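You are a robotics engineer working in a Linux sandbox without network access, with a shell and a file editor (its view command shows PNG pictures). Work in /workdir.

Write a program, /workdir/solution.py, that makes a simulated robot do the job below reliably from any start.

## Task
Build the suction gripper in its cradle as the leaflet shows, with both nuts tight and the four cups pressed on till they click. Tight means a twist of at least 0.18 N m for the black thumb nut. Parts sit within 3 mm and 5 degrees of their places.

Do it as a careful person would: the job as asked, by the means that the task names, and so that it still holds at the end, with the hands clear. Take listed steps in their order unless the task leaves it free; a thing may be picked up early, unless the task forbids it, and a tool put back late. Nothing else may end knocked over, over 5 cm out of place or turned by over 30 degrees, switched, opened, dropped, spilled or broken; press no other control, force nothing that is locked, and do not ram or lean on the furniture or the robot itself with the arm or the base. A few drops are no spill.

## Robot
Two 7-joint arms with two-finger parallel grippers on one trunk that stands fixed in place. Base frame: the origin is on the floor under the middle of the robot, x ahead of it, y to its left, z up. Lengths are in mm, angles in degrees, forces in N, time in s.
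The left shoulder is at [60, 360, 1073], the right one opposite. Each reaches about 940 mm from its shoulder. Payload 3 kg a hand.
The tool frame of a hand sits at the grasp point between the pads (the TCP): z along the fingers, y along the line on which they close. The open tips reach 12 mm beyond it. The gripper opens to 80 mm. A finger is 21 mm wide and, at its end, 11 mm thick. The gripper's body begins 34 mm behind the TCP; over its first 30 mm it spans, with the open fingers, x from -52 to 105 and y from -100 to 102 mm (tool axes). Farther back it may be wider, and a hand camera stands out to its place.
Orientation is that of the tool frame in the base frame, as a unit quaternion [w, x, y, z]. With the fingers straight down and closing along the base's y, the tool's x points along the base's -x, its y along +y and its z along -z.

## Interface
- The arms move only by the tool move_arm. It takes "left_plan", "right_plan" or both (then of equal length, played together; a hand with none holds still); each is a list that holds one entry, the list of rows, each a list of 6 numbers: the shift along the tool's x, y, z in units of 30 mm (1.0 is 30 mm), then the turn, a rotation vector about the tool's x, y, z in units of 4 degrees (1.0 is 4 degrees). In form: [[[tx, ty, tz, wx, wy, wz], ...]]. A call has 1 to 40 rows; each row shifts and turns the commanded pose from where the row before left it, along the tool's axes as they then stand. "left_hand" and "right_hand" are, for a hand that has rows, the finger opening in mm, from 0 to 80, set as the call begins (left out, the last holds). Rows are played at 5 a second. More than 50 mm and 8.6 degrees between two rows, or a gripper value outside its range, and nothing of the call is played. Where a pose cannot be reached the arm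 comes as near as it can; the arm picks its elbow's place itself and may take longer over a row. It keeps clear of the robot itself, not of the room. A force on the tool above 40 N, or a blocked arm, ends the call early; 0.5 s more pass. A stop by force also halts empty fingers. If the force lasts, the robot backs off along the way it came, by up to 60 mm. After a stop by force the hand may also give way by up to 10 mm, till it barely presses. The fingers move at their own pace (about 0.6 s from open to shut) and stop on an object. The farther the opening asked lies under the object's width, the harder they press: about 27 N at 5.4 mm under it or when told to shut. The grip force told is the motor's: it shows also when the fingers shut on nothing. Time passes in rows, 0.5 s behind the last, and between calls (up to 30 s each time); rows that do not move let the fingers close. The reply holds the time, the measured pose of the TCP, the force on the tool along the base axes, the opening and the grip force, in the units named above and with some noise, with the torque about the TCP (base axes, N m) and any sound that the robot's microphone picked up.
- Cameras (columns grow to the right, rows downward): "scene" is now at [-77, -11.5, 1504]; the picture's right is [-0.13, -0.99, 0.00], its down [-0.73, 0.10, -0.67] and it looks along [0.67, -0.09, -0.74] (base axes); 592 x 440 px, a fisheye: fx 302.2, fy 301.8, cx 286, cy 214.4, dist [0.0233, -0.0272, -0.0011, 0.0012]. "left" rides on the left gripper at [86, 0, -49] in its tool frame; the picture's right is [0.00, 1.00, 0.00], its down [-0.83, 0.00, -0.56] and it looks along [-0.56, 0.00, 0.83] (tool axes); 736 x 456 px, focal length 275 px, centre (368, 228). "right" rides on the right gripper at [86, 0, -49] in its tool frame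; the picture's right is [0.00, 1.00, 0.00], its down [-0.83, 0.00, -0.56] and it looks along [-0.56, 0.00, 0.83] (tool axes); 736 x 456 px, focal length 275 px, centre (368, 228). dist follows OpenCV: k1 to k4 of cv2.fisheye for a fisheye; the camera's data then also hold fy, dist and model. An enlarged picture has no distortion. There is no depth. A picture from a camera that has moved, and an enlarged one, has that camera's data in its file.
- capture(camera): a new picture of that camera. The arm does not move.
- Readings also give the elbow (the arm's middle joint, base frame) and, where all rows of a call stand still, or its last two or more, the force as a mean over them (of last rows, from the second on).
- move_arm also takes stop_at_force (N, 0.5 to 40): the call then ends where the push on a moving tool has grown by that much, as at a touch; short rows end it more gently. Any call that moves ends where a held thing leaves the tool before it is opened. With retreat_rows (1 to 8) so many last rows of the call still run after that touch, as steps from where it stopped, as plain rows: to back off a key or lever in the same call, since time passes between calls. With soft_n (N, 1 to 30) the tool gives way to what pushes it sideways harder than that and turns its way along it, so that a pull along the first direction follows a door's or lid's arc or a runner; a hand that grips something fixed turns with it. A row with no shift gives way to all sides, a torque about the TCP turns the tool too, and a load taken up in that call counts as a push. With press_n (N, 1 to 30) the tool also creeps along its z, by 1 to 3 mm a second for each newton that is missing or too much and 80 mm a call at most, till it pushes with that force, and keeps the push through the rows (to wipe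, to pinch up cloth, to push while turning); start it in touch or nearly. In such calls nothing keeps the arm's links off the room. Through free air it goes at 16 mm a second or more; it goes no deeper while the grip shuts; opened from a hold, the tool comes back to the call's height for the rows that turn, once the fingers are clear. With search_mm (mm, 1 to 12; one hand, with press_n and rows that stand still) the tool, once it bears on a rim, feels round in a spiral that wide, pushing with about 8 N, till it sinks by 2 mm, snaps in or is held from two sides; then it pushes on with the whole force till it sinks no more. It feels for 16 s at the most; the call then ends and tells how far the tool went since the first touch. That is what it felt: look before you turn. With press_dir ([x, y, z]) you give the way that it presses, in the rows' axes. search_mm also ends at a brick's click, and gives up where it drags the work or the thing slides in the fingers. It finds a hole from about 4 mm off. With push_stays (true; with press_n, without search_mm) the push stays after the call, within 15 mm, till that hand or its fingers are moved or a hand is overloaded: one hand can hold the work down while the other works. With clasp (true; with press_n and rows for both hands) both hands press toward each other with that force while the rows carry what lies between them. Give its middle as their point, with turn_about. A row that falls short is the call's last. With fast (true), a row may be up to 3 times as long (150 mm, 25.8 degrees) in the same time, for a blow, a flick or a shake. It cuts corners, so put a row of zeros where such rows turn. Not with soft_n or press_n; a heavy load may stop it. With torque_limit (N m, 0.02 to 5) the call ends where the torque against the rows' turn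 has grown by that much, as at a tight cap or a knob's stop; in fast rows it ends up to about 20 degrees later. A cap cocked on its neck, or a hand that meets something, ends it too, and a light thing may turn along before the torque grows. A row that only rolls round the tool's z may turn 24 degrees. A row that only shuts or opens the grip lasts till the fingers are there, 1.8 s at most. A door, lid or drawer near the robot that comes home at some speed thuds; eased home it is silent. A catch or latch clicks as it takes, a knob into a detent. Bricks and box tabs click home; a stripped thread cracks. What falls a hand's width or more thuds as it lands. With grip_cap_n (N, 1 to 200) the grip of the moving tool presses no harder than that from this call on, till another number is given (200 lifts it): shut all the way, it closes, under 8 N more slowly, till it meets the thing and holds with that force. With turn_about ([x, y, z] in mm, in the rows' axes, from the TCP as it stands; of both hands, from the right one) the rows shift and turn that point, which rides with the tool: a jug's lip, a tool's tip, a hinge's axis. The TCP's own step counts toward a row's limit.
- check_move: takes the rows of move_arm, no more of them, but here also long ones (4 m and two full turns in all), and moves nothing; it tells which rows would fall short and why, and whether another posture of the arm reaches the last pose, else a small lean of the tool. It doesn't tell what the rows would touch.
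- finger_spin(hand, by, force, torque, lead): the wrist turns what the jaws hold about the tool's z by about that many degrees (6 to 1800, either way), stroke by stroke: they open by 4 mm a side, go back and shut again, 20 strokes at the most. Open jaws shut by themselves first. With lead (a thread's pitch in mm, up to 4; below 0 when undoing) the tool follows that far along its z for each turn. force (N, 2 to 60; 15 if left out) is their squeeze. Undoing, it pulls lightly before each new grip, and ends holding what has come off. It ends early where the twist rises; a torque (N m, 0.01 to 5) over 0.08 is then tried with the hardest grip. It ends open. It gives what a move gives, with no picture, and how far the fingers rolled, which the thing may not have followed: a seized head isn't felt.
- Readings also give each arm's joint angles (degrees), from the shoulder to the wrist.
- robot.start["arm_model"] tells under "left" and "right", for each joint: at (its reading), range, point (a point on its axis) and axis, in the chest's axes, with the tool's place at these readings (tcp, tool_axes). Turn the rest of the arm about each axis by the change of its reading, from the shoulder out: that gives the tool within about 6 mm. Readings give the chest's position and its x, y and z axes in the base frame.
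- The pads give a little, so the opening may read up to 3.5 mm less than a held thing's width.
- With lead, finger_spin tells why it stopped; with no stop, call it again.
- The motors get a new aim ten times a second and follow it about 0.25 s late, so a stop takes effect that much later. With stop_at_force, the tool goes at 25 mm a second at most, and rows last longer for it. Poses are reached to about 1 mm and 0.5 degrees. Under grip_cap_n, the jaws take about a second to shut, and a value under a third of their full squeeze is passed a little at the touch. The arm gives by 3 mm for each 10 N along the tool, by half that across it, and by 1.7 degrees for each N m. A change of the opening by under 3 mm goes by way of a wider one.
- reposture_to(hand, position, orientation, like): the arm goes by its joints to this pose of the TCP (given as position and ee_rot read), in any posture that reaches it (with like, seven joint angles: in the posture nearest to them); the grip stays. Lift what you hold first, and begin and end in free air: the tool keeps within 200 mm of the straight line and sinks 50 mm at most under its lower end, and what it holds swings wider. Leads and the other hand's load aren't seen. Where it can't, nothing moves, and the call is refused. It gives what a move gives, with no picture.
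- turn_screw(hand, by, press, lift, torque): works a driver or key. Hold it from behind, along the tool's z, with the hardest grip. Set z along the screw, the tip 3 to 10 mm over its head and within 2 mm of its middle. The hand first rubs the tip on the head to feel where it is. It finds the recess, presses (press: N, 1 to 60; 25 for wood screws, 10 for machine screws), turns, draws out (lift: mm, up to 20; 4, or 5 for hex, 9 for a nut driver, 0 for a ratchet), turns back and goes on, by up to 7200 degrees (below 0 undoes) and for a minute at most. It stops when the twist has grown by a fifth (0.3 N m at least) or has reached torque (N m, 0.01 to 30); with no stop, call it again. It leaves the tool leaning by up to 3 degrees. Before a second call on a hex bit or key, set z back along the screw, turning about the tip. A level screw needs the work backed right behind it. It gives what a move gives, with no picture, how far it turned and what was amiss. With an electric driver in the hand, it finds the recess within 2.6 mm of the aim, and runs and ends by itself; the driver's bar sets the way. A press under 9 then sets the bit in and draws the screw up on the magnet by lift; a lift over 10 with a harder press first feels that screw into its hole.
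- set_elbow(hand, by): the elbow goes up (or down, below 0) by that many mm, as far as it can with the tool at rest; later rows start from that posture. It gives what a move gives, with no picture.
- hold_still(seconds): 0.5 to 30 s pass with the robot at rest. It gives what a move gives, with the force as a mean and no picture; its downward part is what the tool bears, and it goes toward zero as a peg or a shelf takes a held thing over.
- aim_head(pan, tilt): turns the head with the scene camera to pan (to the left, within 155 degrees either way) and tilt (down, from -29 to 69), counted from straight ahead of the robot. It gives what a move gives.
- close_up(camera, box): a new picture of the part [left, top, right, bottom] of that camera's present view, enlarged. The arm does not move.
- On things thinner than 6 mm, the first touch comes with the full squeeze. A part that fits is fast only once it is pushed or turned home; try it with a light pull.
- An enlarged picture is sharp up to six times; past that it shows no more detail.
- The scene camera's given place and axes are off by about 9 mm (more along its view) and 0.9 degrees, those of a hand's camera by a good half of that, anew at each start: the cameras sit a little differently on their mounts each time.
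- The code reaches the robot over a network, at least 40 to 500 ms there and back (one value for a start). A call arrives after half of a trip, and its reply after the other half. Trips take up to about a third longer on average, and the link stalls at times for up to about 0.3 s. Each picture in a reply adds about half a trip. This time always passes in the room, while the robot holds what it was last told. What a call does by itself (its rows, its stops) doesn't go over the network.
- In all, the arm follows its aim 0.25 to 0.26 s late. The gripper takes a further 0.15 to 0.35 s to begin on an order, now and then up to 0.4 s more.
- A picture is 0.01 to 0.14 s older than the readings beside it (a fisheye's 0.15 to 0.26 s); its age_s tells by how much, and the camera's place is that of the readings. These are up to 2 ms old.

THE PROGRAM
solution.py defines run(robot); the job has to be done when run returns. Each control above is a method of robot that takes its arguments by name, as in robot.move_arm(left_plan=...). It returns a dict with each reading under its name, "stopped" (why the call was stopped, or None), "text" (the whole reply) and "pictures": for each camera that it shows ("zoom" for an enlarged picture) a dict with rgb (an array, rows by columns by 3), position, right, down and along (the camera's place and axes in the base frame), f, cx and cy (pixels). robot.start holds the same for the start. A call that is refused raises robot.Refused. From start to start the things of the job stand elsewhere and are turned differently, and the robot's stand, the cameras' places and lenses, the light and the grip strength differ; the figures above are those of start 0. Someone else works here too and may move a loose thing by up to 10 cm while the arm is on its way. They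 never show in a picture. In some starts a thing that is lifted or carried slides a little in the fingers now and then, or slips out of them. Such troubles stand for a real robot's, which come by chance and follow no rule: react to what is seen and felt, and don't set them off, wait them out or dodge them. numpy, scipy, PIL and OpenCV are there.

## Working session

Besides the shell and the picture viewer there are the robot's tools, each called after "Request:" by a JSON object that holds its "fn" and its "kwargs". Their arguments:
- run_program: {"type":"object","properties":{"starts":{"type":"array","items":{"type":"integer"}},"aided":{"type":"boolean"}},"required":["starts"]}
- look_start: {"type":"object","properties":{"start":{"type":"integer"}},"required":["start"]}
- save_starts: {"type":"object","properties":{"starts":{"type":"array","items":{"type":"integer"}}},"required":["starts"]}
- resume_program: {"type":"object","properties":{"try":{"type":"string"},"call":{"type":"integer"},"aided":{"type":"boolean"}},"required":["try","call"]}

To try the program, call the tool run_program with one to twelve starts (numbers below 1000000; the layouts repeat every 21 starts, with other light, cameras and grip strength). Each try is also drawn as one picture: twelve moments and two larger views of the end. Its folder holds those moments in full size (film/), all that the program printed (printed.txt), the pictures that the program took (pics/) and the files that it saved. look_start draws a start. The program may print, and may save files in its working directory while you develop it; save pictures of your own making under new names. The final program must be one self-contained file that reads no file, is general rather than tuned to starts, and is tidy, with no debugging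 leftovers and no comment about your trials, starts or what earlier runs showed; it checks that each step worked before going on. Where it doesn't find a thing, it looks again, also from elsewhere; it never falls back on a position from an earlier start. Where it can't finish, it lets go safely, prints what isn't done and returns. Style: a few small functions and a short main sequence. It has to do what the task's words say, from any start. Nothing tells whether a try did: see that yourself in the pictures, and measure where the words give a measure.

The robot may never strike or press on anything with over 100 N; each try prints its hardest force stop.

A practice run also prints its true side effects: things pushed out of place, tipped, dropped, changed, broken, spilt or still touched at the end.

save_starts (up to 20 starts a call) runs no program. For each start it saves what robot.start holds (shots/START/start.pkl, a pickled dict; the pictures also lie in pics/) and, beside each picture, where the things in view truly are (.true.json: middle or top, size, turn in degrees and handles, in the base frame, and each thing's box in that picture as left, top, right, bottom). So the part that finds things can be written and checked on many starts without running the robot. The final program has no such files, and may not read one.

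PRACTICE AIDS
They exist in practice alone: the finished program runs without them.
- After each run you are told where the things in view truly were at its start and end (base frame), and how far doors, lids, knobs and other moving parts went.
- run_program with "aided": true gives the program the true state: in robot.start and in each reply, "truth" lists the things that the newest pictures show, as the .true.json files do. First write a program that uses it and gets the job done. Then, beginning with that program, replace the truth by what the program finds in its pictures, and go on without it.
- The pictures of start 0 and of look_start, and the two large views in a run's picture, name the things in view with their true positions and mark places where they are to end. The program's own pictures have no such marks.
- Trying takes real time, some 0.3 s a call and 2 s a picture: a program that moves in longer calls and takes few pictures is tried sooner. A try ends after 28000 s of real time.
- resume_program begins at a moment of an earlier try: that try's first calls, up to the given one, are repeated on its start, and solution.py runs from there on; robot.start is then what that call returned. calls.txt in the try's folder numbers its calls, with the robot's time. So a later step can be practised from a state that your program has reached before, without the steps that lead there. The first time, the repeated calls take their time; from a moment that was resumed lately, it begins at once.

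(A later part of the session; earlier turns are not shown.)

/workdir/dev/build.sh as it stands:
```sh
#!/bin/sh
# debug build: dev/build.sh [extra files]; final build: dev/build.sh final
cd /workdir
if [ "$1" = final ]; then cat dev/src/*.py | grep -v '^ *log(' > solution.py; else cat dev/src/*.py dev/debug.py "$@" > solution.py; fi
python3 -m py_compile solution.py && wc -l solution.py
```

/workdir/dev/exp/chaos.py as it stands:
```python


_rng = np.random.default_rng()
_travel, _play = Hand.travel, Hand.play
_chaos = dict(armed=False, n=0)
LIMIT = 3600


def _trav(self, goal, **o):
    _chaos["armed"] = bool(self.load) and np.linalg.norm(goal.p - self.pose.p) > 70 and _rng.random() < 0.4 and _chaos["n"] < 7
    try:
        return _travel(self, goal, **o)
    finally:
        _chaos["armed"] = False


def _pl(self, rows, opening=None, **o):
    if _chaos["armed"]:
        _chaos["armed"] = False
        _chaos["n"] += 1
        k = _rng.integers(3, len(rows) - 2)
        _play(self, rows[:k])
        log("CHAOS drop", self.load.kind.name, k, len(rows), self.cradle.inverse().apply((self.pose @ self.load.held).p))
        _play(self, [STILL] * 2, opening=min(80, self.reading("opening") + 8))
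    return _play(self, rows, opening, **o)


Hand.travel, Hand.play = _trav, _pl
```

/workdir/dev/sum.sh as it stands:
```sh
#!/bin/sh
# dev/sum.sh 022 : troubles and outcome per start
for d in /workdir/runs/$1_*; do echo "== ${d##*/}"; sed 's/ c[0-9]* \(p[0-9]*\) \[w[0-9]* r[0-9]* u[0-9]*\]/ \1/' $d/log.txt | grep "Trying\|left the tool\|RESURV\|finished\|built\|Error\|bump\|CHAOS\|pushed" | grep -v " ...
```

Request:
{"fn": "run_program", "kwargs": {"starts": [68,69,70,71,72,73,74,75,76,77,78,79], "aided": true}}

```text
start 68: the program ran to its end; ended at 1837 s after 436 calls; force stops 0; side effects: none; picture: runs/024_start68/film.png
truly, at the start (base frame, mm): cup bar middle [657.0, 191.0, 760.0], turned -112.0 degrees; white sleeve middle [903.0, 151.0, 749.0], turned 5.0 degrees; white sleeve middle [764.0, 128.0, 749.0], turned 57.0 degrees; cup bar middle [631.0, -182.0, 760.0], turned -162.0 degrees; white sleeve middle [612.0, -48.0, 749.0], turned -132.0 degrees; white sleeve middle [847.0, 343.0, 749.0], turned -110.0 degrees; black thumb nut middle [639.0, 345.0, 748.0], turned 103.0 degrees; orange suction cup middle [753.0, -227.0, 756.0], turned 92.0 degrees; orange suction cup middle [926.0, -397.0, 756.0], turned -138.0 degrees; black thumb nut middle [691.0, -437.0, 748.0], turned 27.0 degrees; orange suction cup middle [895.0, -197.0, 756.0], turned 89.0 degrees; orange suction cup middle [705.0, -363.0, 756.0], turned 133.0 degrees; gripper beam middle [749.0, -23.0, 775.0], turned -90.0 degrees
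truly, at the end (base frame, mm): cup bar middle [750.0, 55.0, 804.0], turned -90.0 degrees; white sleeve middle [690.0, -101.0, 805.0], turned 82.0 degrees; white sleeve middle [810.0, 55.0, 805.0], turned 125.0 degrees; cup bar middle [750.0, -101.0, 804.0], turned 90.0 degrees; white sleeve middle [690.0, 55.0, 805.0], turned -132.0 degrees; white sleeve middle [810.0, -100.0, 805.0], turned 173.0 degrees; black thumb nut middle [749.0, 55.0, 804.0], turned 47.0 degrees; orange suction cup middle [690.0, -101.0, 830.0], turned 77.0 degrees; orange suction cup middle [810.0, -101.0, 830.0], turned -78.0 degrees; black thumb nut middle [750.0, -101.0, 804.0], turned 17.0 degrees; orange suction cup middle [810.0, 55.0, 830.0], turned 105.0 degrees; orange suction cup middle [690.0, 55.0, 830.0], turned 163.0 degrees
1829 c435 p136 [w1615 r1007 u178] The suction gripper is built.

start 69: the program ran to its end; ended at 1739 s after 450 calls; force stops 0; side effects: none; picture: runs/024_start69/film.png
truly, at the start (base frame, mm): cup bar middle [663.0, 247.0, 760.0], turned 45.0 degrees; white sleeve middle [847.0, 167.0, 747.0], turned -63.0 degrees; white sleeve middle [612.0, 225.0, 749.0], turned -86.0 degrees; cup bar middle [666.0, -143.0, 760.0], turned -100.0 degrees; white sleeve middle [678.0, 146.0, 757.0], turned 157.0 degrees; white sleeve middle [762.0, 406.0, 749.0], turned -36.0 degrees; black thumb nut middle [610.0, -53.0, 748.0], turned 125.0 degrees; orange suction cup middle [757.0, -379.0, 756.0], turned -177.0 degrees; orange suction cup middle [819.0, -225.0, 764.0], turned 93.0 degrees; black thumb nut middle [632.0, 184.0, 748.0], turned -44.0 degrees; orange suction cup middle [650.0, -264.0, 756.0], turned -121.0 degrees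; orange suction cup middle [663.0, -346.0, 756.0], turned 68.0 degrees; gripper beam middle [749.0, 47.0, 775.0], turned -90.0 degrees
truly, at the end (base frame, mm): cup bar middle [750.0, 126.0, 804.0], turned 89.0 degrees; white sleeve middle [809.0, -30.0, 805.0], turned 126.0 degrees; white sleeve middle [690.0, 127.0, 805.0], turned -85.0 degrees; cup bar middle [748.0, -30.0, 804.0], turned -90.0 degrees; white sleeve middle [810.0, 125.0, 805.0], turned 155.0 degrees; white sleeve middle [689.0, -30.0, 805.0], turned -65.0 degrees; black thumb nut middle [748.0, -30.0, 804.0], turned 127.0 degrees; orange suction cup middle [810.0, 125.0, 830.0], turned -133.0 degrees; orange suction cup middle [688.0, -29.0, 830.0], turned 107.0 degrees; black thumb nut middle [750.0, 126.0, 804.0], turned -64.0 degrees; orange suction cup middle [690.0, 127.0, 830.0], turned -91.0 degrees; orange suction cup middle [808.0, -30.0, 830.0], turned 52.0 degrees
1733 c449 p143 [w1667 r1011 u200] The suction gripper is built.

start 70: the program ran to its end; ended at 1892 s after 478 calls; force stops 0; side effects: none; picture: runs/024_start70/film.png
truly, at the start (base frame, mm): cup bar middle [677.0, 146.0, 760.0], turned 169.0 degrees; white sleeve middle [827.0, 235.0, 749.0], turned 94.0 degrees; white sleeve middle [827.0, 43.0, 749.0], turned 124.0 degrees; cup bar middle [684.0, -304.0, 760.0], turned -90.0 degrees; white sleeve middle [563.0, -93.0, 749.0], turned -71.0 degrees; white sleeve middle [875.0, 71.0, 749.0], turned -78.0 degrees; black thumb nut middle [744.0, 32.0, 748.0], turned 77.0 degrees; orange suction cup middle [623.0, -493.0, 756.0], turned -33.0 degrees; orange suction cup middle [834.0, -258.0, 756.0], turned -35.0 degrees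; black thumb nut middle [651.0, -411.0, 748.0], turned 127.0 degrees; orange suction cup middle [921.0, -493.0, 756.0], turned -93.0 degrees; orange suction cup middle [860.0, -410.0, 753.0], turned 87.0 degrees; gripper beam middle [714.0, -129.0, 775.0], turned -90.0 degrees
truly, at the end (base frame, mm): cup bar middle [713.0, -51.0, 804.0], turned -90.0 degrees; white sleeve middle [774.0, -52.0, 805.0], turned 110.0 degrees; white sleeve middle [773.0, -207.0, 805.0], turned 91.0 degrees; cup bar middle [713.0, -207.0, 804.0], turned 89.0 degrees; white sleeve middle [653.0, -51.0, 805.0], turned -56.0 degrees; white sleeve middle [653.0, -206.0, 805.0], turned -83.0 degrees; black thumb nut middle [714.0, -51.0, 804.0], turned 51.0 degrees; orange suction cup middle [653.0, -206.0, 830.0], turned 1.0 degrees; black thumb nut middle [713.0, -207.0, 804.0], turned 116.0 degrees; orange suction cup middle [773.0, -51.0, 830.0], turned -31.0 degrees; orange suction cup middle [653.0, -51.0, 830.0], turned 143.0 degrees
1887 c477 p148 [w1742 r1038 u244] The suction gripper is built.

start 71: the program ran to its end; ended at 1639 s after 437 calls; force stops 0; side effects: none; picture: runs/024_start71/film.png
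truly, at the start (base frame, mm): cup bar middle [621.0, 141.0, 760.0], turned 140.0 degrees; white sleeve middle [615.0, 44.0, 749.0], turned 31.0 degrees; white sleeve middle [848.0, 317.0, 749.0], turned 128.0 degrees; cup bar middle [623.0, -246.0, 760.0], turned -109.0 degrees; white sleeve middle [724.0, 108.0, 749.0], turned -158.0 degrees; white sleeve middle [571.0, 173.0, 749.0], turned 83.0 degrees; black thumb nut middle [641.0, 275.0, 748.0], turned 82.0 degrees; orange suction cup middle [602.0, -401.0, 756.0], turned -20.0 degrees; orange suction cup middle [816.0, -213.0, 756.0], turned 88.0 degrees; black thumb nut middle [919.0, -389.0, 748.0], turned 13.0 degrees; orange suction cup middle [743.0, -440.0, 756.0], turned -98.0 degrees; orange suction cup middle [878.0, -258.0, 756.0], turned -35.0 degrees; gripper beam middle [714.0, -59.0, 775.0], turned -90.0 degrees
truly, at the end (base frame, mm): cup bar middle [714.0, 19.0, 804.0], turned 90.0 degrees; white sleeve middle [772.0, -139.0, 805.0], turned -45.0 degrees; white sleeve middle [774.0, 19.0, 805.0], turned 97.0 degrees; cup bar middle [712.0, -137.0, 804.0], turned -91.0 degrees; white sleeve middle [654.0, 19.0, 805.0], turned -159.0 degrees; white sleeve middle [652.0, -136.0, 805.0], turned 52.0 degrees; black thumb nut middle [714.0, 19.0, 804.0], turned 38.0 degrees; orange suction cup middle [654.0, 19.0, 830.0], turned 11.0 degrees; orange suction cup middle [652.0, -136.0, 830.0], turned 156.0 degrees; black thumb nut middle [713.0, -137.0, 804.0], turned 33.0 degrees; orange suction cup middle [772.0, -139.0, 830.0], turned -84.0 degrees; orange suction cup middle [774.0, 18.0, 830.0], turned 10.0 degrees
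1634 c436 p140 [w1522 r924 u179] The suction gripper is built.

start 72: the program ran to its end; ended at 1609 s after 391 calls; force stops 0; side effects: none; picture: runs/024_start72/film.png
truly, at the start (base frame, mm): cup bar middle [616.0, 369.0, 760.0], turned -130.0 degrees; white sleeve middle [814.0, 200.0, 749.0], turned -32.0 degrees; white sleeve middle [711.0, 445.0, 749.0], turned 119.0 degrees; cup bar middle [582.0, -139.0, 760.0], turned 177.0 degrees; white sleeve middle [661.0, 187.0, 749.0], turned 179.0 degrees; white sleeve middle [567.0, 102.0, 749.0], turned 171.0 degrees; black thumb nut middle [871.0, 339.0, 748.0], turned -152.0 degrees; orange suction cup middle [679.0, -328.0, 756.0], turned -111.0 degrees; orange suction cup middle [786.0, -243.0, 764.0], turned 85.0 degrees; black thumb nut middle [604.0, -306.0, 748.0], turned -30.0 degrees; orange suction cup middle [899.0, -276.0, 756.0], turned 95.0 degrees; orange suction cup middle [717.0, -444.0, 756.0], turned -44.0 degrees
truly, at the end (base frame, mm): cup bar middle [714.0, 90.0, 804.0], turned -90.0 degrees; white sleeve middle [774.0, 90.0, 805.0], turned -1.0 degrees; white sleeve middle [774.0, -66.0, 805.0], turned 115.0 degrees; cup bar middle [714.0, -66.0, 804.0], turned 90.0 degrees; white sleeve middle [654.0, 91.0, 805.0], turned 165.0 degrees; white sleeve middle [654.0, -65.0, 805.0], turned 126.0 degrees; black thumb nut middle [714.0, 90.0, 804.0], turned 122.0 degrees; orange suction cup middle [654.0, -66.0, 830.0], turned -70.0 degrees; orange suction cup middle [774.0, -66.0, 830.0], turned 85.0 degrees; black thumb nut middle [713.0, -66.0, 804.0], turned -25.0 degrees; orange suction cup middle [774.0, 90.0, 830.0], turned 124.0 degrees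; orange suction cup middle [654.0, 91.0, 830.0], turned -14.0 degrees
1602 c390 p127 [w1472 r891 u156] The suction gripper is built.

start 73: the program ran to its end; ended at 1605 s after 410 calls; force stops 0; side effects: none; picture: runs/024_start73/film.png
truly, at the start (base frame, mm): cup bar middle [608.0, 235.0, 760.0], turned 25.0 degrees; white sleeve middle [925.0, 287.0, 749.0], turned 115.0 degrees; white sleeve middle [679.0, 339.0, 749.0], turned -105.0 degrees; cup bar middle [639.0, -224.0, 760.0], turned 174.0 degrees; white sleeve middle [595.0, 131.0, 749.0], turned -146.0 degrees; white sleeve middle [728.0, 204.0, 749.0], turned 159.0 degrees; black thumb nut middle [761.0, 394.0, 748.0], turned 23.0 degrees; orange suction cup middle [564.0, -116.0, 756.0], turned 99.0 degrees; orange suction cup middle [919.0, -226.0, 756.0], turned 1.0 degrees; black thumb nut middle [557.0, -38.0, 748.0], turned 64.0 degrees; orange suction cup middle [832.0, -426.0, 756.0], turned -179.0 degrees; orange suction cup middle [556.0, -295.0, 756.0], turned -160.0 degrees; gripper beam middle [714.0, 12.0, 775.0], turned -90.0 degrees
truly, at the end (base frame, mm): cup bar middle [714.0, 91.0, 804.0], turned 90.0 degrees; white sleeve middle [774.0, -66.0, 805.0], turned -124.0 degrees; white sleeve middle [654.0, 91.0, 805.0], turned -156.0 degrees; cup bar middle [714.0, -65.0, 804.0], turned 89.0 degrees; white sleeve middle [654.0, -64.0, 805.0], turned -161.0 degrees; white sleeve middle [773.0, 91.0, 805.0], turned -156.0 degrees; black thumb nut middle [714.0, 91.0, 804.0], turned -19.0 degrees; orange suction cup middle [654.0, -65.0, 830.0], turned 100.0 degrees; orange suction cup middle [654.0, 91.0, 830.0], turned 62.0 degrees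; black thumb nut middle [714.0, -65.0, 804.0], turned -6.0 degrees; orange suction cup middle [774.0, 90.0, 830.0], turned -179.0 degrees; orange suction cup middle [774.0, -66.0, 830.0], turned -144.0 degrees
1599 c409 p131 [w1572 r907 u187] The suction gripper is built.

start 74: the program ran to its end; ended at 1599 s after 394 calls; force stops 0; side effects: none; picture: runs/024_start74/film.png
truly, at the start (base frame, mm): cup bar middle [666.0, 160.0, 760.0], turned 59.0 degrees; white sleeve middle [667.0, 297.0, 749.0], turned 121.0 degrees; white sleeve middle [894.0, 298.0, 749.0], turned 155.0 degrees; cup bar middle [625.0, -219.0, 760.0], turned 107.0 degrees; white sleeve middle [590.0, 43.0, 749.0], turned -60.0 degrees; white sleeve middle [672.0, 244.0, 749.0], turned -14.0 degrees; black thumb nut middle [553.0, 14.0, 748.0], turned 78.0 degrees; orange suction cup middle [754.0, -236.0, 756.0], turned 7.0 degrees; orange suction cup middle [900.0, -371.0, 756.0], turned -49.0 degrees; black thumb nut middle [848.0, -247.0, 748.0], turned 48.0 degrees; orange suction cup middle [648.0, -387.0, 756.0], turned -126.0 degrees; orange suction cup middle [714.0, -446.0, 756.0], turned 147.0 degrees; gripper beam middle [714.0, -59.0, 775.0], turned -90.0 degrees
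truly, at the end (base frame, mm): cup bar middle [714.0, 19.0, 804.0], turned 89.0 degrees; white sleeve middle [654.0, -136.0, 805.0], turned 77.0 degrees; white sleeve middle [774.0, 19.0, 805.0], turned 95.0 degrees; cup bar middle [714.0, -137.0, 804.0], turned 89.0 degrees; white sleeve middle [774.0, -138.0, 805.0], turned -156.0 degrees; white sleeve middle [654.0, 20.0, 805.0], turned -29.0 degrees; black thumb nut middle [713.0, 19.0, 804.0], turned 84.0 degrees; orange suction cup middle [774.0, -138.0, 830.0], turned -8.0 degrees; orange suction cup middle [774.0, 19.0, 830.0], turned 26.0 degrees; black thumb nut middle [714.0, -137.0, 804.0], turned 38.0 degrees; orange suction cup middle [654.0, -136.0, 830.0], turned -110.0 degrees; orange suction cup middle [654.0, 20.0, 830.0], turned -167.0 degrees
1593 c393 p127 [w1487 r894 u161] The suction gripper is built.

start 75: the program ran to its end; ended at 1706 s after 448 calls; force stops 0; side effects: none; picture: runs/024_start75/film.png
truly, at the start (base frame, mm): cup bar middle [655.0, 440.0, 760.0], turned 31.0 degrees; white sleeve middle [549.0, 227.0, 749.0], turned -67.0 degrees; white sleeve middle [612.0, 176.0, 749.0], turned 164.0 degrees; cup bar middle [741.0, -113.0, 760.0], turned -72.0 degrees; white sleeve middle [781.0, 370.0, 757.0], turned -75.0 degrees; white sleeve middle [718.0, 241.0, 749.0], turned 18.0 degrees; black thumb nut middle [622.0, 270.0, 748.0], turned 117.0 degrees; orange suction cup middle [931.0, -205.0, 756.0], turned 126.0 degrees; orange suction cup middle [586.0, -58.0, 756.0], turned 172.0 degrees; black thumb nut middle [607.0, -207.0, 748.0], turned -84.0 degrees; orange suction cup middle [883.0, -122.0, 756.0], turned 49.0 degrees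; orange suction cup middle [599.0, -301.0, 756.0], turned 75.0 degrees; gripper beam middle [714.0, 83.0, 775.0], turned -90.0 degrees
truly, at the end (base frame, mm): cup bar middle [714.0, 161.0, 804.0], turned 89.0 degrees; white sleeve middle [654.0, 162.0, 805.0], turned -68.0 degrees; white sleeve middle [774.0, 4.0, 805.0], turned 148.0 degrees; cup bar middle [714.0, 5.0, 804.0], turned 89.0 degrees; white sleeve middle [654.0, 7.0, 805.0], turned -54.0 degrees; white sleeve middle [774.0, 160.0, 805.0], turned 63.0 degrees; black thumb nut middle [714.0, 162.0, 804.0], turned 96.0 degrees; orange suction cup middle [774.0, 5.0, 830.0], turned 4.0 degrees; orange suction cup middle [654.0, 6.0, 830.0], turned 173.0 degrees; black thumb nut middle [713.0, 6.0, 804.0], turned -94.0 degrees; orange suction cup middle [774.0, 160.0, 830.0], turned 124.0 degrees; orange suction cup middle [654.0, 162.0, 830.0], turned 120.0 degrees
1700 c447 p143 [w1585 r980 u183] The suction gripper is built.

start 76: the program ran to its end; ended at 1758 s after 431 calls; force stops 0; side effects: none; picture: runs/024_start76/film.png
truly, at the start (base frame, mm): cup bar middle [641.0, 86.0, 760.0], turned -78.0 degrees; white sleeve middle [715.0, 336.0, 749.0], turned -65.0 degrees; white sleeve middle [598.0, 240.0, 749.0], turned -162.0 degrees; cup bar middle [723.0, -248.0, 760.0], turned -65.0 degrees; white sleeve middle [556.0, -15.0, 749.0], turned -48.0 degrees; white sleeve middle [913.0, 118.0, 749.0], turned -141.0 degrees; black thumb nut middle [675.0, 220.0, 748.0], turned 20.0 degrees; orange suction cup middle [608.0, -343.0, 756.0], turned -64.0 degrees; orange suction cup middle [863.0, -250.0, 756.0], turned 42.0 degrees; black thumb nut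 middle [579.0, -102.0, 748.0], turned 155.0 degrees; orange suction cup middle [668.0, -481.0, 756.0], turned 71.0 degrees; orange suction cup middle [842.0, -468.0, 756.0], turned -165.0 degrees; gripper beam middle [714.0, -59.0, 775.0], turned -90.0 degrees
truly, at the end (base frame, mm): cup bar middle [714.0, 20.0, 804.0], turned -90.0 degrees; white sleeve middle [774.0, 20.0, 805.0], turned -95.0 degrees; white sleeve middle [654.0, -135.0, 805.0], turned 167.0 degrees; cup bar middle [713.0, -136.0, 804.0], turned 90.0 degrees; white sleeve middle [654.0, 19.0, 805.0], turned -34.0 degrees; white sleeve middle [774.0, -135.0, 805.0], turned -80.0 degrees; black thumb nut middle [714.0, 20.0, 804.0], turned -21.0 degrees; orange suction cup middle [653.0, -135.0, 830.0], turned -49.0 degrees; orange suction cup middle [774.0, 20.0, 830.0], turned 87.0 degrees; black thumb nut middle [714.0, -136.0, 804.0], turned 71.0 degrees; orange suction cup middle [773.0, -136.0, 830.0], turned 101.0 degrees; orange suction cup middle [654.0, 20.0, 830.0], turned -120.0 degrees
1751 c430 p136 [w1558 r971 u168] The suction gripper is built.

start 77: the program ran to its end; ended at 1671 s after 388 calls; force stops 0; side effects: none; picture: runs/024_start77/film.png
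truly, at the start (base frame, mm): cup bar middle [561.0, 193.0, 760.0], turned -168.0 degrees; white sleeve middle [715.0, 200.0, 749.0], turned -1.0 degrees; white sleeve middle [770.0, 122.0, 757.0], turned -103.0 degrees; cup bar middle [599.0, -116.0, 760.0], turned 34.0 degrees; white sleeve middle [795.0, 288.0, 757.0], turned 80.0 degrees; white sleeve middle [686.0, 169.0, 749.0], turned -34.0 degrees; black thumb nut middle [587.0, 344.0, 748.0], turned -63.0 degrees; orange suction cup middle [694.0, -248.0, 756.0], turned -4.0 degrees; orange suction cup middle [871.0, -314.0, 756.0], turned -152.0 degrees; black thumb nut middle [596.0, -220.0, 748.0], turned 56.0 degrees; orange suction cup middle [629.0, -390.0, 756.0], turned 4.0 degrees; orange suction cup middle [837.0, -131.0, 756.0], turned 47.0 degrees; gripper beam middle [714.0, 12.0, 775.0], turned -90.0 degrees
truly, at the end (base frame, mm): cup bar middle [714.0, 91.0, 804.0], turned -90.0 degrees; white sleeve middle [774.0, 90.0, 805.0], turned 29.0 degrees; white sleeve middle [654.0, -64.0, 805.0], turned 107.0 degrees; cup bar middle [713.0, -65.0, 804.0], turned 89.0 degrees; white sleeve middle [773.0, -66.0, 805.0], turned 50.0 degrees; white sleeve middle [654.0, 90.0, 805.0], turned -19.0 degrees; black thumb nut middle [714.0, 91.0, 804.0], turned -120.0 degrees; orange suction cup middle [653.0, -64.0, 830.0], turned 11.0 degrees; orange suction cup middle [654.0, 91.0, 830.0], turned -92.0 degrees; black thumb nut middle [713.0, -65.0, 804.0], turned 50.0 degrees; orange suction cup middle [773.0, -67.0, 830.0], turned 34.0 degrees; orange suction cup middle [774.0, 90.0, 830.0], turned 2.0 degrees
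1664 c387 p127 [w1465 r900 u152] The suction gripper is built.

start 78: the program ran to its end; ended at 1585 s after 392 calls; force stops 0; side effects: none; picture: runs/024_start78/film.png
truly, at the start (base frame, mm): cup bar middle [661.0, 199.0, 760.0], turned -72.0 degrees; white sleeve middle [885.0, 260.0, 749.0], turned -130.0 degrees; white sleeve middle [628.0, 278.0, 749.0], turned 22.0 degrees; cup bar middle [638.0, -160.0, 760.0], turned -126.0 degrees; white sleeve middle [588.0, 263.0, 749.0], turned 122.0 degrees; white sleeve middle [565.0, 221.0, 749.0], turned -149.0 degrees; black thumb nut middle [814.0, 149.0, 748.0], turned -105.0 degrees; orange suction cup middle [624.0, -336.0, 756.0], turned -179.0 degrees; orange suction cup middle [724.0, -380.0, 756.0], turned 71.0 degrees; black thumb nut middle [775.0, -418.0, 748.0], turned 127.0 degrees; orange suction cup middle [586.0, -249.0, 756.0], turned -10.0 degrees; orange suction cup middle [904.0, -223.0, 756.0], turned 114.0 degrees; gripper beam middle [714.0, 12.0, 775.0], turned -90.0 degrees
truly, at the end (base frame, mm): cup bar middle [715.0, 89.0, 804.0], turned -91.0 degrees; white sleeve middle [774.0, -68.0, 805.0], turned 170.0 degrees; white sleeve middle [775.0, 89.0, 805.0], turned -23.0 degrees; cup bar middle [714.0, -67.0, 804.0], turned -91.0 degrees; white sleeve middle [654.0, -66.0, 805.0], turned 108.0 degrees; white sleeve middle [655.0, 90.0, 805.0], turned -164.0 degrees; black thumb nut middle [714.0, 89.0, 804.0], turned -85.0 degrees; orange suction cup middle [655.0, 90.0, 830.0], turned -149.0 degrees; orange suction cup middle [775.0, 89.0, 830.0], turned 71.0 degrees; black thumb nut middle [714.0, -67.0, 804.0], turned 152.0 degrees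; orange suction cup middle [654.0, -66.0, 830.0], turned 4.0 degrees; orange suction cup middle [774.0, -67.0, 830.0], turned 129.0 degrees
1578 c391 p127 [w1467 r884 u158] The suction gripper is built.

start 79: the program ran to its end; ended at 1593 s after 392 calls; force stops 0; side effects: none; picture: runs/024_start79/film.png
truly, at the start (base frame, mm): cup bar middle [705.0, 480.0, 760.0], turned -40.0 degrees; white sleeve middle [688.0, 379.0, 749.0], turned -41.0 degrees; white sleeve middle [900.0, 270.0, 749.0], turned 113.0 degrees; cup bar middle [616.0, 13.0, 760.0], turned 12.0 degrees; white sleeve middle [852.0, 389.0, 757.0], turned 113.0 degrees; white sleeve middle [662.0, 303.0, 749.0], turned 35.0 degrees; black thumb nut middle [718.0, 289.0, 748.0], turned -133.0 degrees; orange suction cup middle [674.0, -127.0, 756.0], turned 0.0 degrees; orange suction cup middle [707.0, -65.0, 756.0], turned 157.0 degrees; black thumb nut middle [574.0, -75.0, 748.0], turned 93.0 degrees; orange suction cup middle [700.0, -282.0, 756.0], turned -83.0 degrees; orange suction cup middle [796.0, -282.0, 756.0], turned -119.0 degrees; gripper beam middle [749.0, 118.0, 775.0], turned -90.0 degrees
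truly, at the end (base frame, mm): cup bar middle [750.0, 196.0, 804.0], turned -91.0 degrees; white sleeve middle [810.0, 195.0, 805.0], turned -56.0 degrees; white sleeve middle [810.0, 40.0, 805.0], turned 52.0 degrees; cup bar middle [750.0, 40.0, 804.0], turned 89.0 degrees; white sleeve middle [690.0, 41.0, 805.0], turned 141.0 degrees; white sleeve middle [689.0, 197.0, 805.0], turned 20.0 degrees; black thumb nut middle [750.0, 196.0, 804.0], turned -145.0 degrees; orange suction cup middle [690.0, 198.0, 830.0], turned 30.0 degrees; orange suction cup middle [690.0, 41.0, 830.0], turned 154.0 degrees; black thumb nut middle [749.0, 40.0, 804.0], turned 85.0 degrees; orange suction cup middle [810.0, 195.0, 830.0], turned -22.0 degrees; orange suction cup middle [810.0, 40.0, 830.0], turned -134.0 degrees
1586 c391 p127 [w1457 r890 u159] The suction gripper is built.
```

View /workdir/runs/024_start70/film.png

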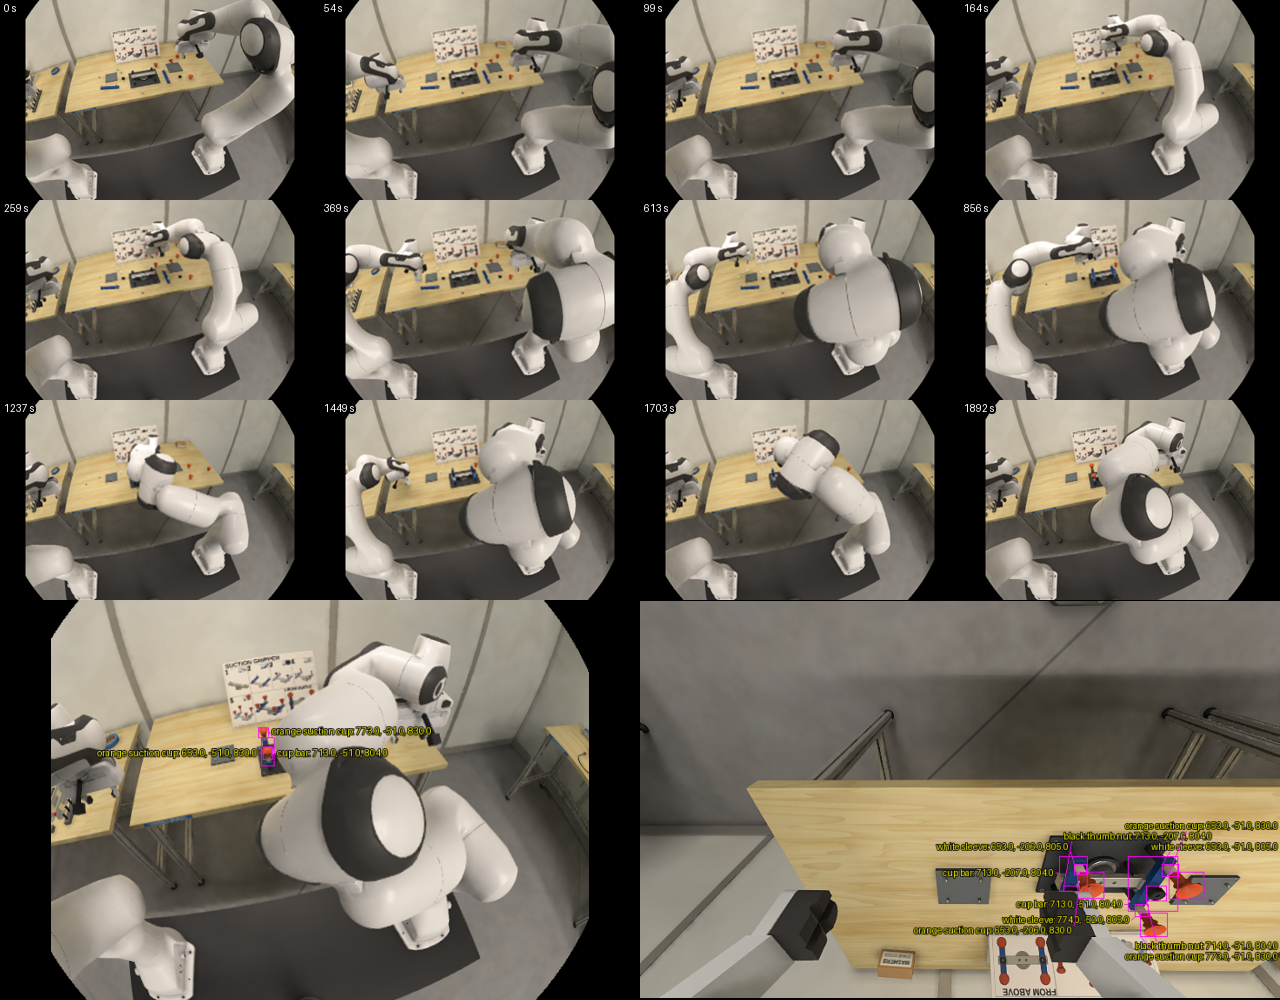

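```bash
cd /workdir; dev/sum.sh 024; grep -E "on_pin cup 0|snap" runs/024_start70/log.txt | cut -c1-150
```

```text
== 024_start68
1382 p101   pushed [ 1.12 -1.3  -0.06] [-1.10 1.70 3.60]
1829 p136 The suction gripper is built.
== 024_start69
1308 p106 the sleeve has been moved.
1463 p120   pushed [ 0.12 -0.03  7.69] [-0.30 -0.40 0.50]
1468 p120   pushed [-0.08 -0.13  0.69] [0.40 -0.70 -1.50]
1733 p143 The suction gripper is built.
== 024_start70
 586 p63    ! stopped in row 22 (left hand): the held thing left the tool
1409 p107   pushed [ 1.   -0.69  0.02] [-0.60 0.00 1.30]
1887 p148 The suction gripper is built.
== 024_start71
1273 p106 the cup has been moved.
1634 p140 The suction gripper is built.
== 024_start72
1602 p127 The suction gripper is built.
== 024_start73
1599 p131 The suction gripper is built.
== 024_start74
1365 p107   pushed [0.44 0.08 0.8 ] [-1.20 -1.30 3.90]
1505 p119   pushed [0.69 0.29 0.68] [-2.70 -2.70 8.50]
1593 p127 The suction gripper is built.
== 024_start75
1219 p100 the sleeve has been moved.
1495 p126   pushed [ 0.06 -0.5   0.48] [2.60 0.70 2.50]
1700 p143 The suction gripper is built.
== 024_start76
1751 p136 The suction gripper is built.
== 024_start77
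1202 p89   pushed [ 1.25 -0.23  0.29] [-1.30 1.20 6.70]
1664 p127 The suction gripper is built.
== 024_start78
1578 p127 The suction gripper is built.
== 024_start79
1286 p104   pushed [ 0.43 -0.55  7.98] [-0.30 0.50 0.70]
1586 p127 The suction gripper is built.
1652 c401 p128 [w1603 r908 u234]    ! heard: snap
1671 c408 p130 [w1615 r919 u234] on_pin cup 0.87 [ 59.62 -78.78  74.32] 0.20 0.06 T:cup 773,-208,830 t0
1714 c423 p134 [w1641 r943 u237]    ! heard: snap
1732 c430 p136 [w1653 r954 u238] on_pin cup 0.86 [-60.47 -76.79  73.85] 0.15 0.06 T:cup 653,-206,830 t0
1793 c447 p140 [w1688 r987 u240]    ! heard: snap
1812 c454 p142 [w1701 r999 u241] on_pin cup 0.86 [60.07 77.79 74.21] 0.13 0.06 T:cup 773,-51,830 t0
1868 c470 p146 [w1731 r1028 u243]    ! heard: snap
1887 c477 p148 [w1742 r1038 u244] on_pin cup 0.84 [-60.18  78.3   74.09] 0.20 0.06 T:cup 653,-51,830 t0
```

```bash
cd /workdir; cp -r dev/src dev/src_024; dev/build.sh dev/exp/chaos.py
```

```text
1516 solution.py
```

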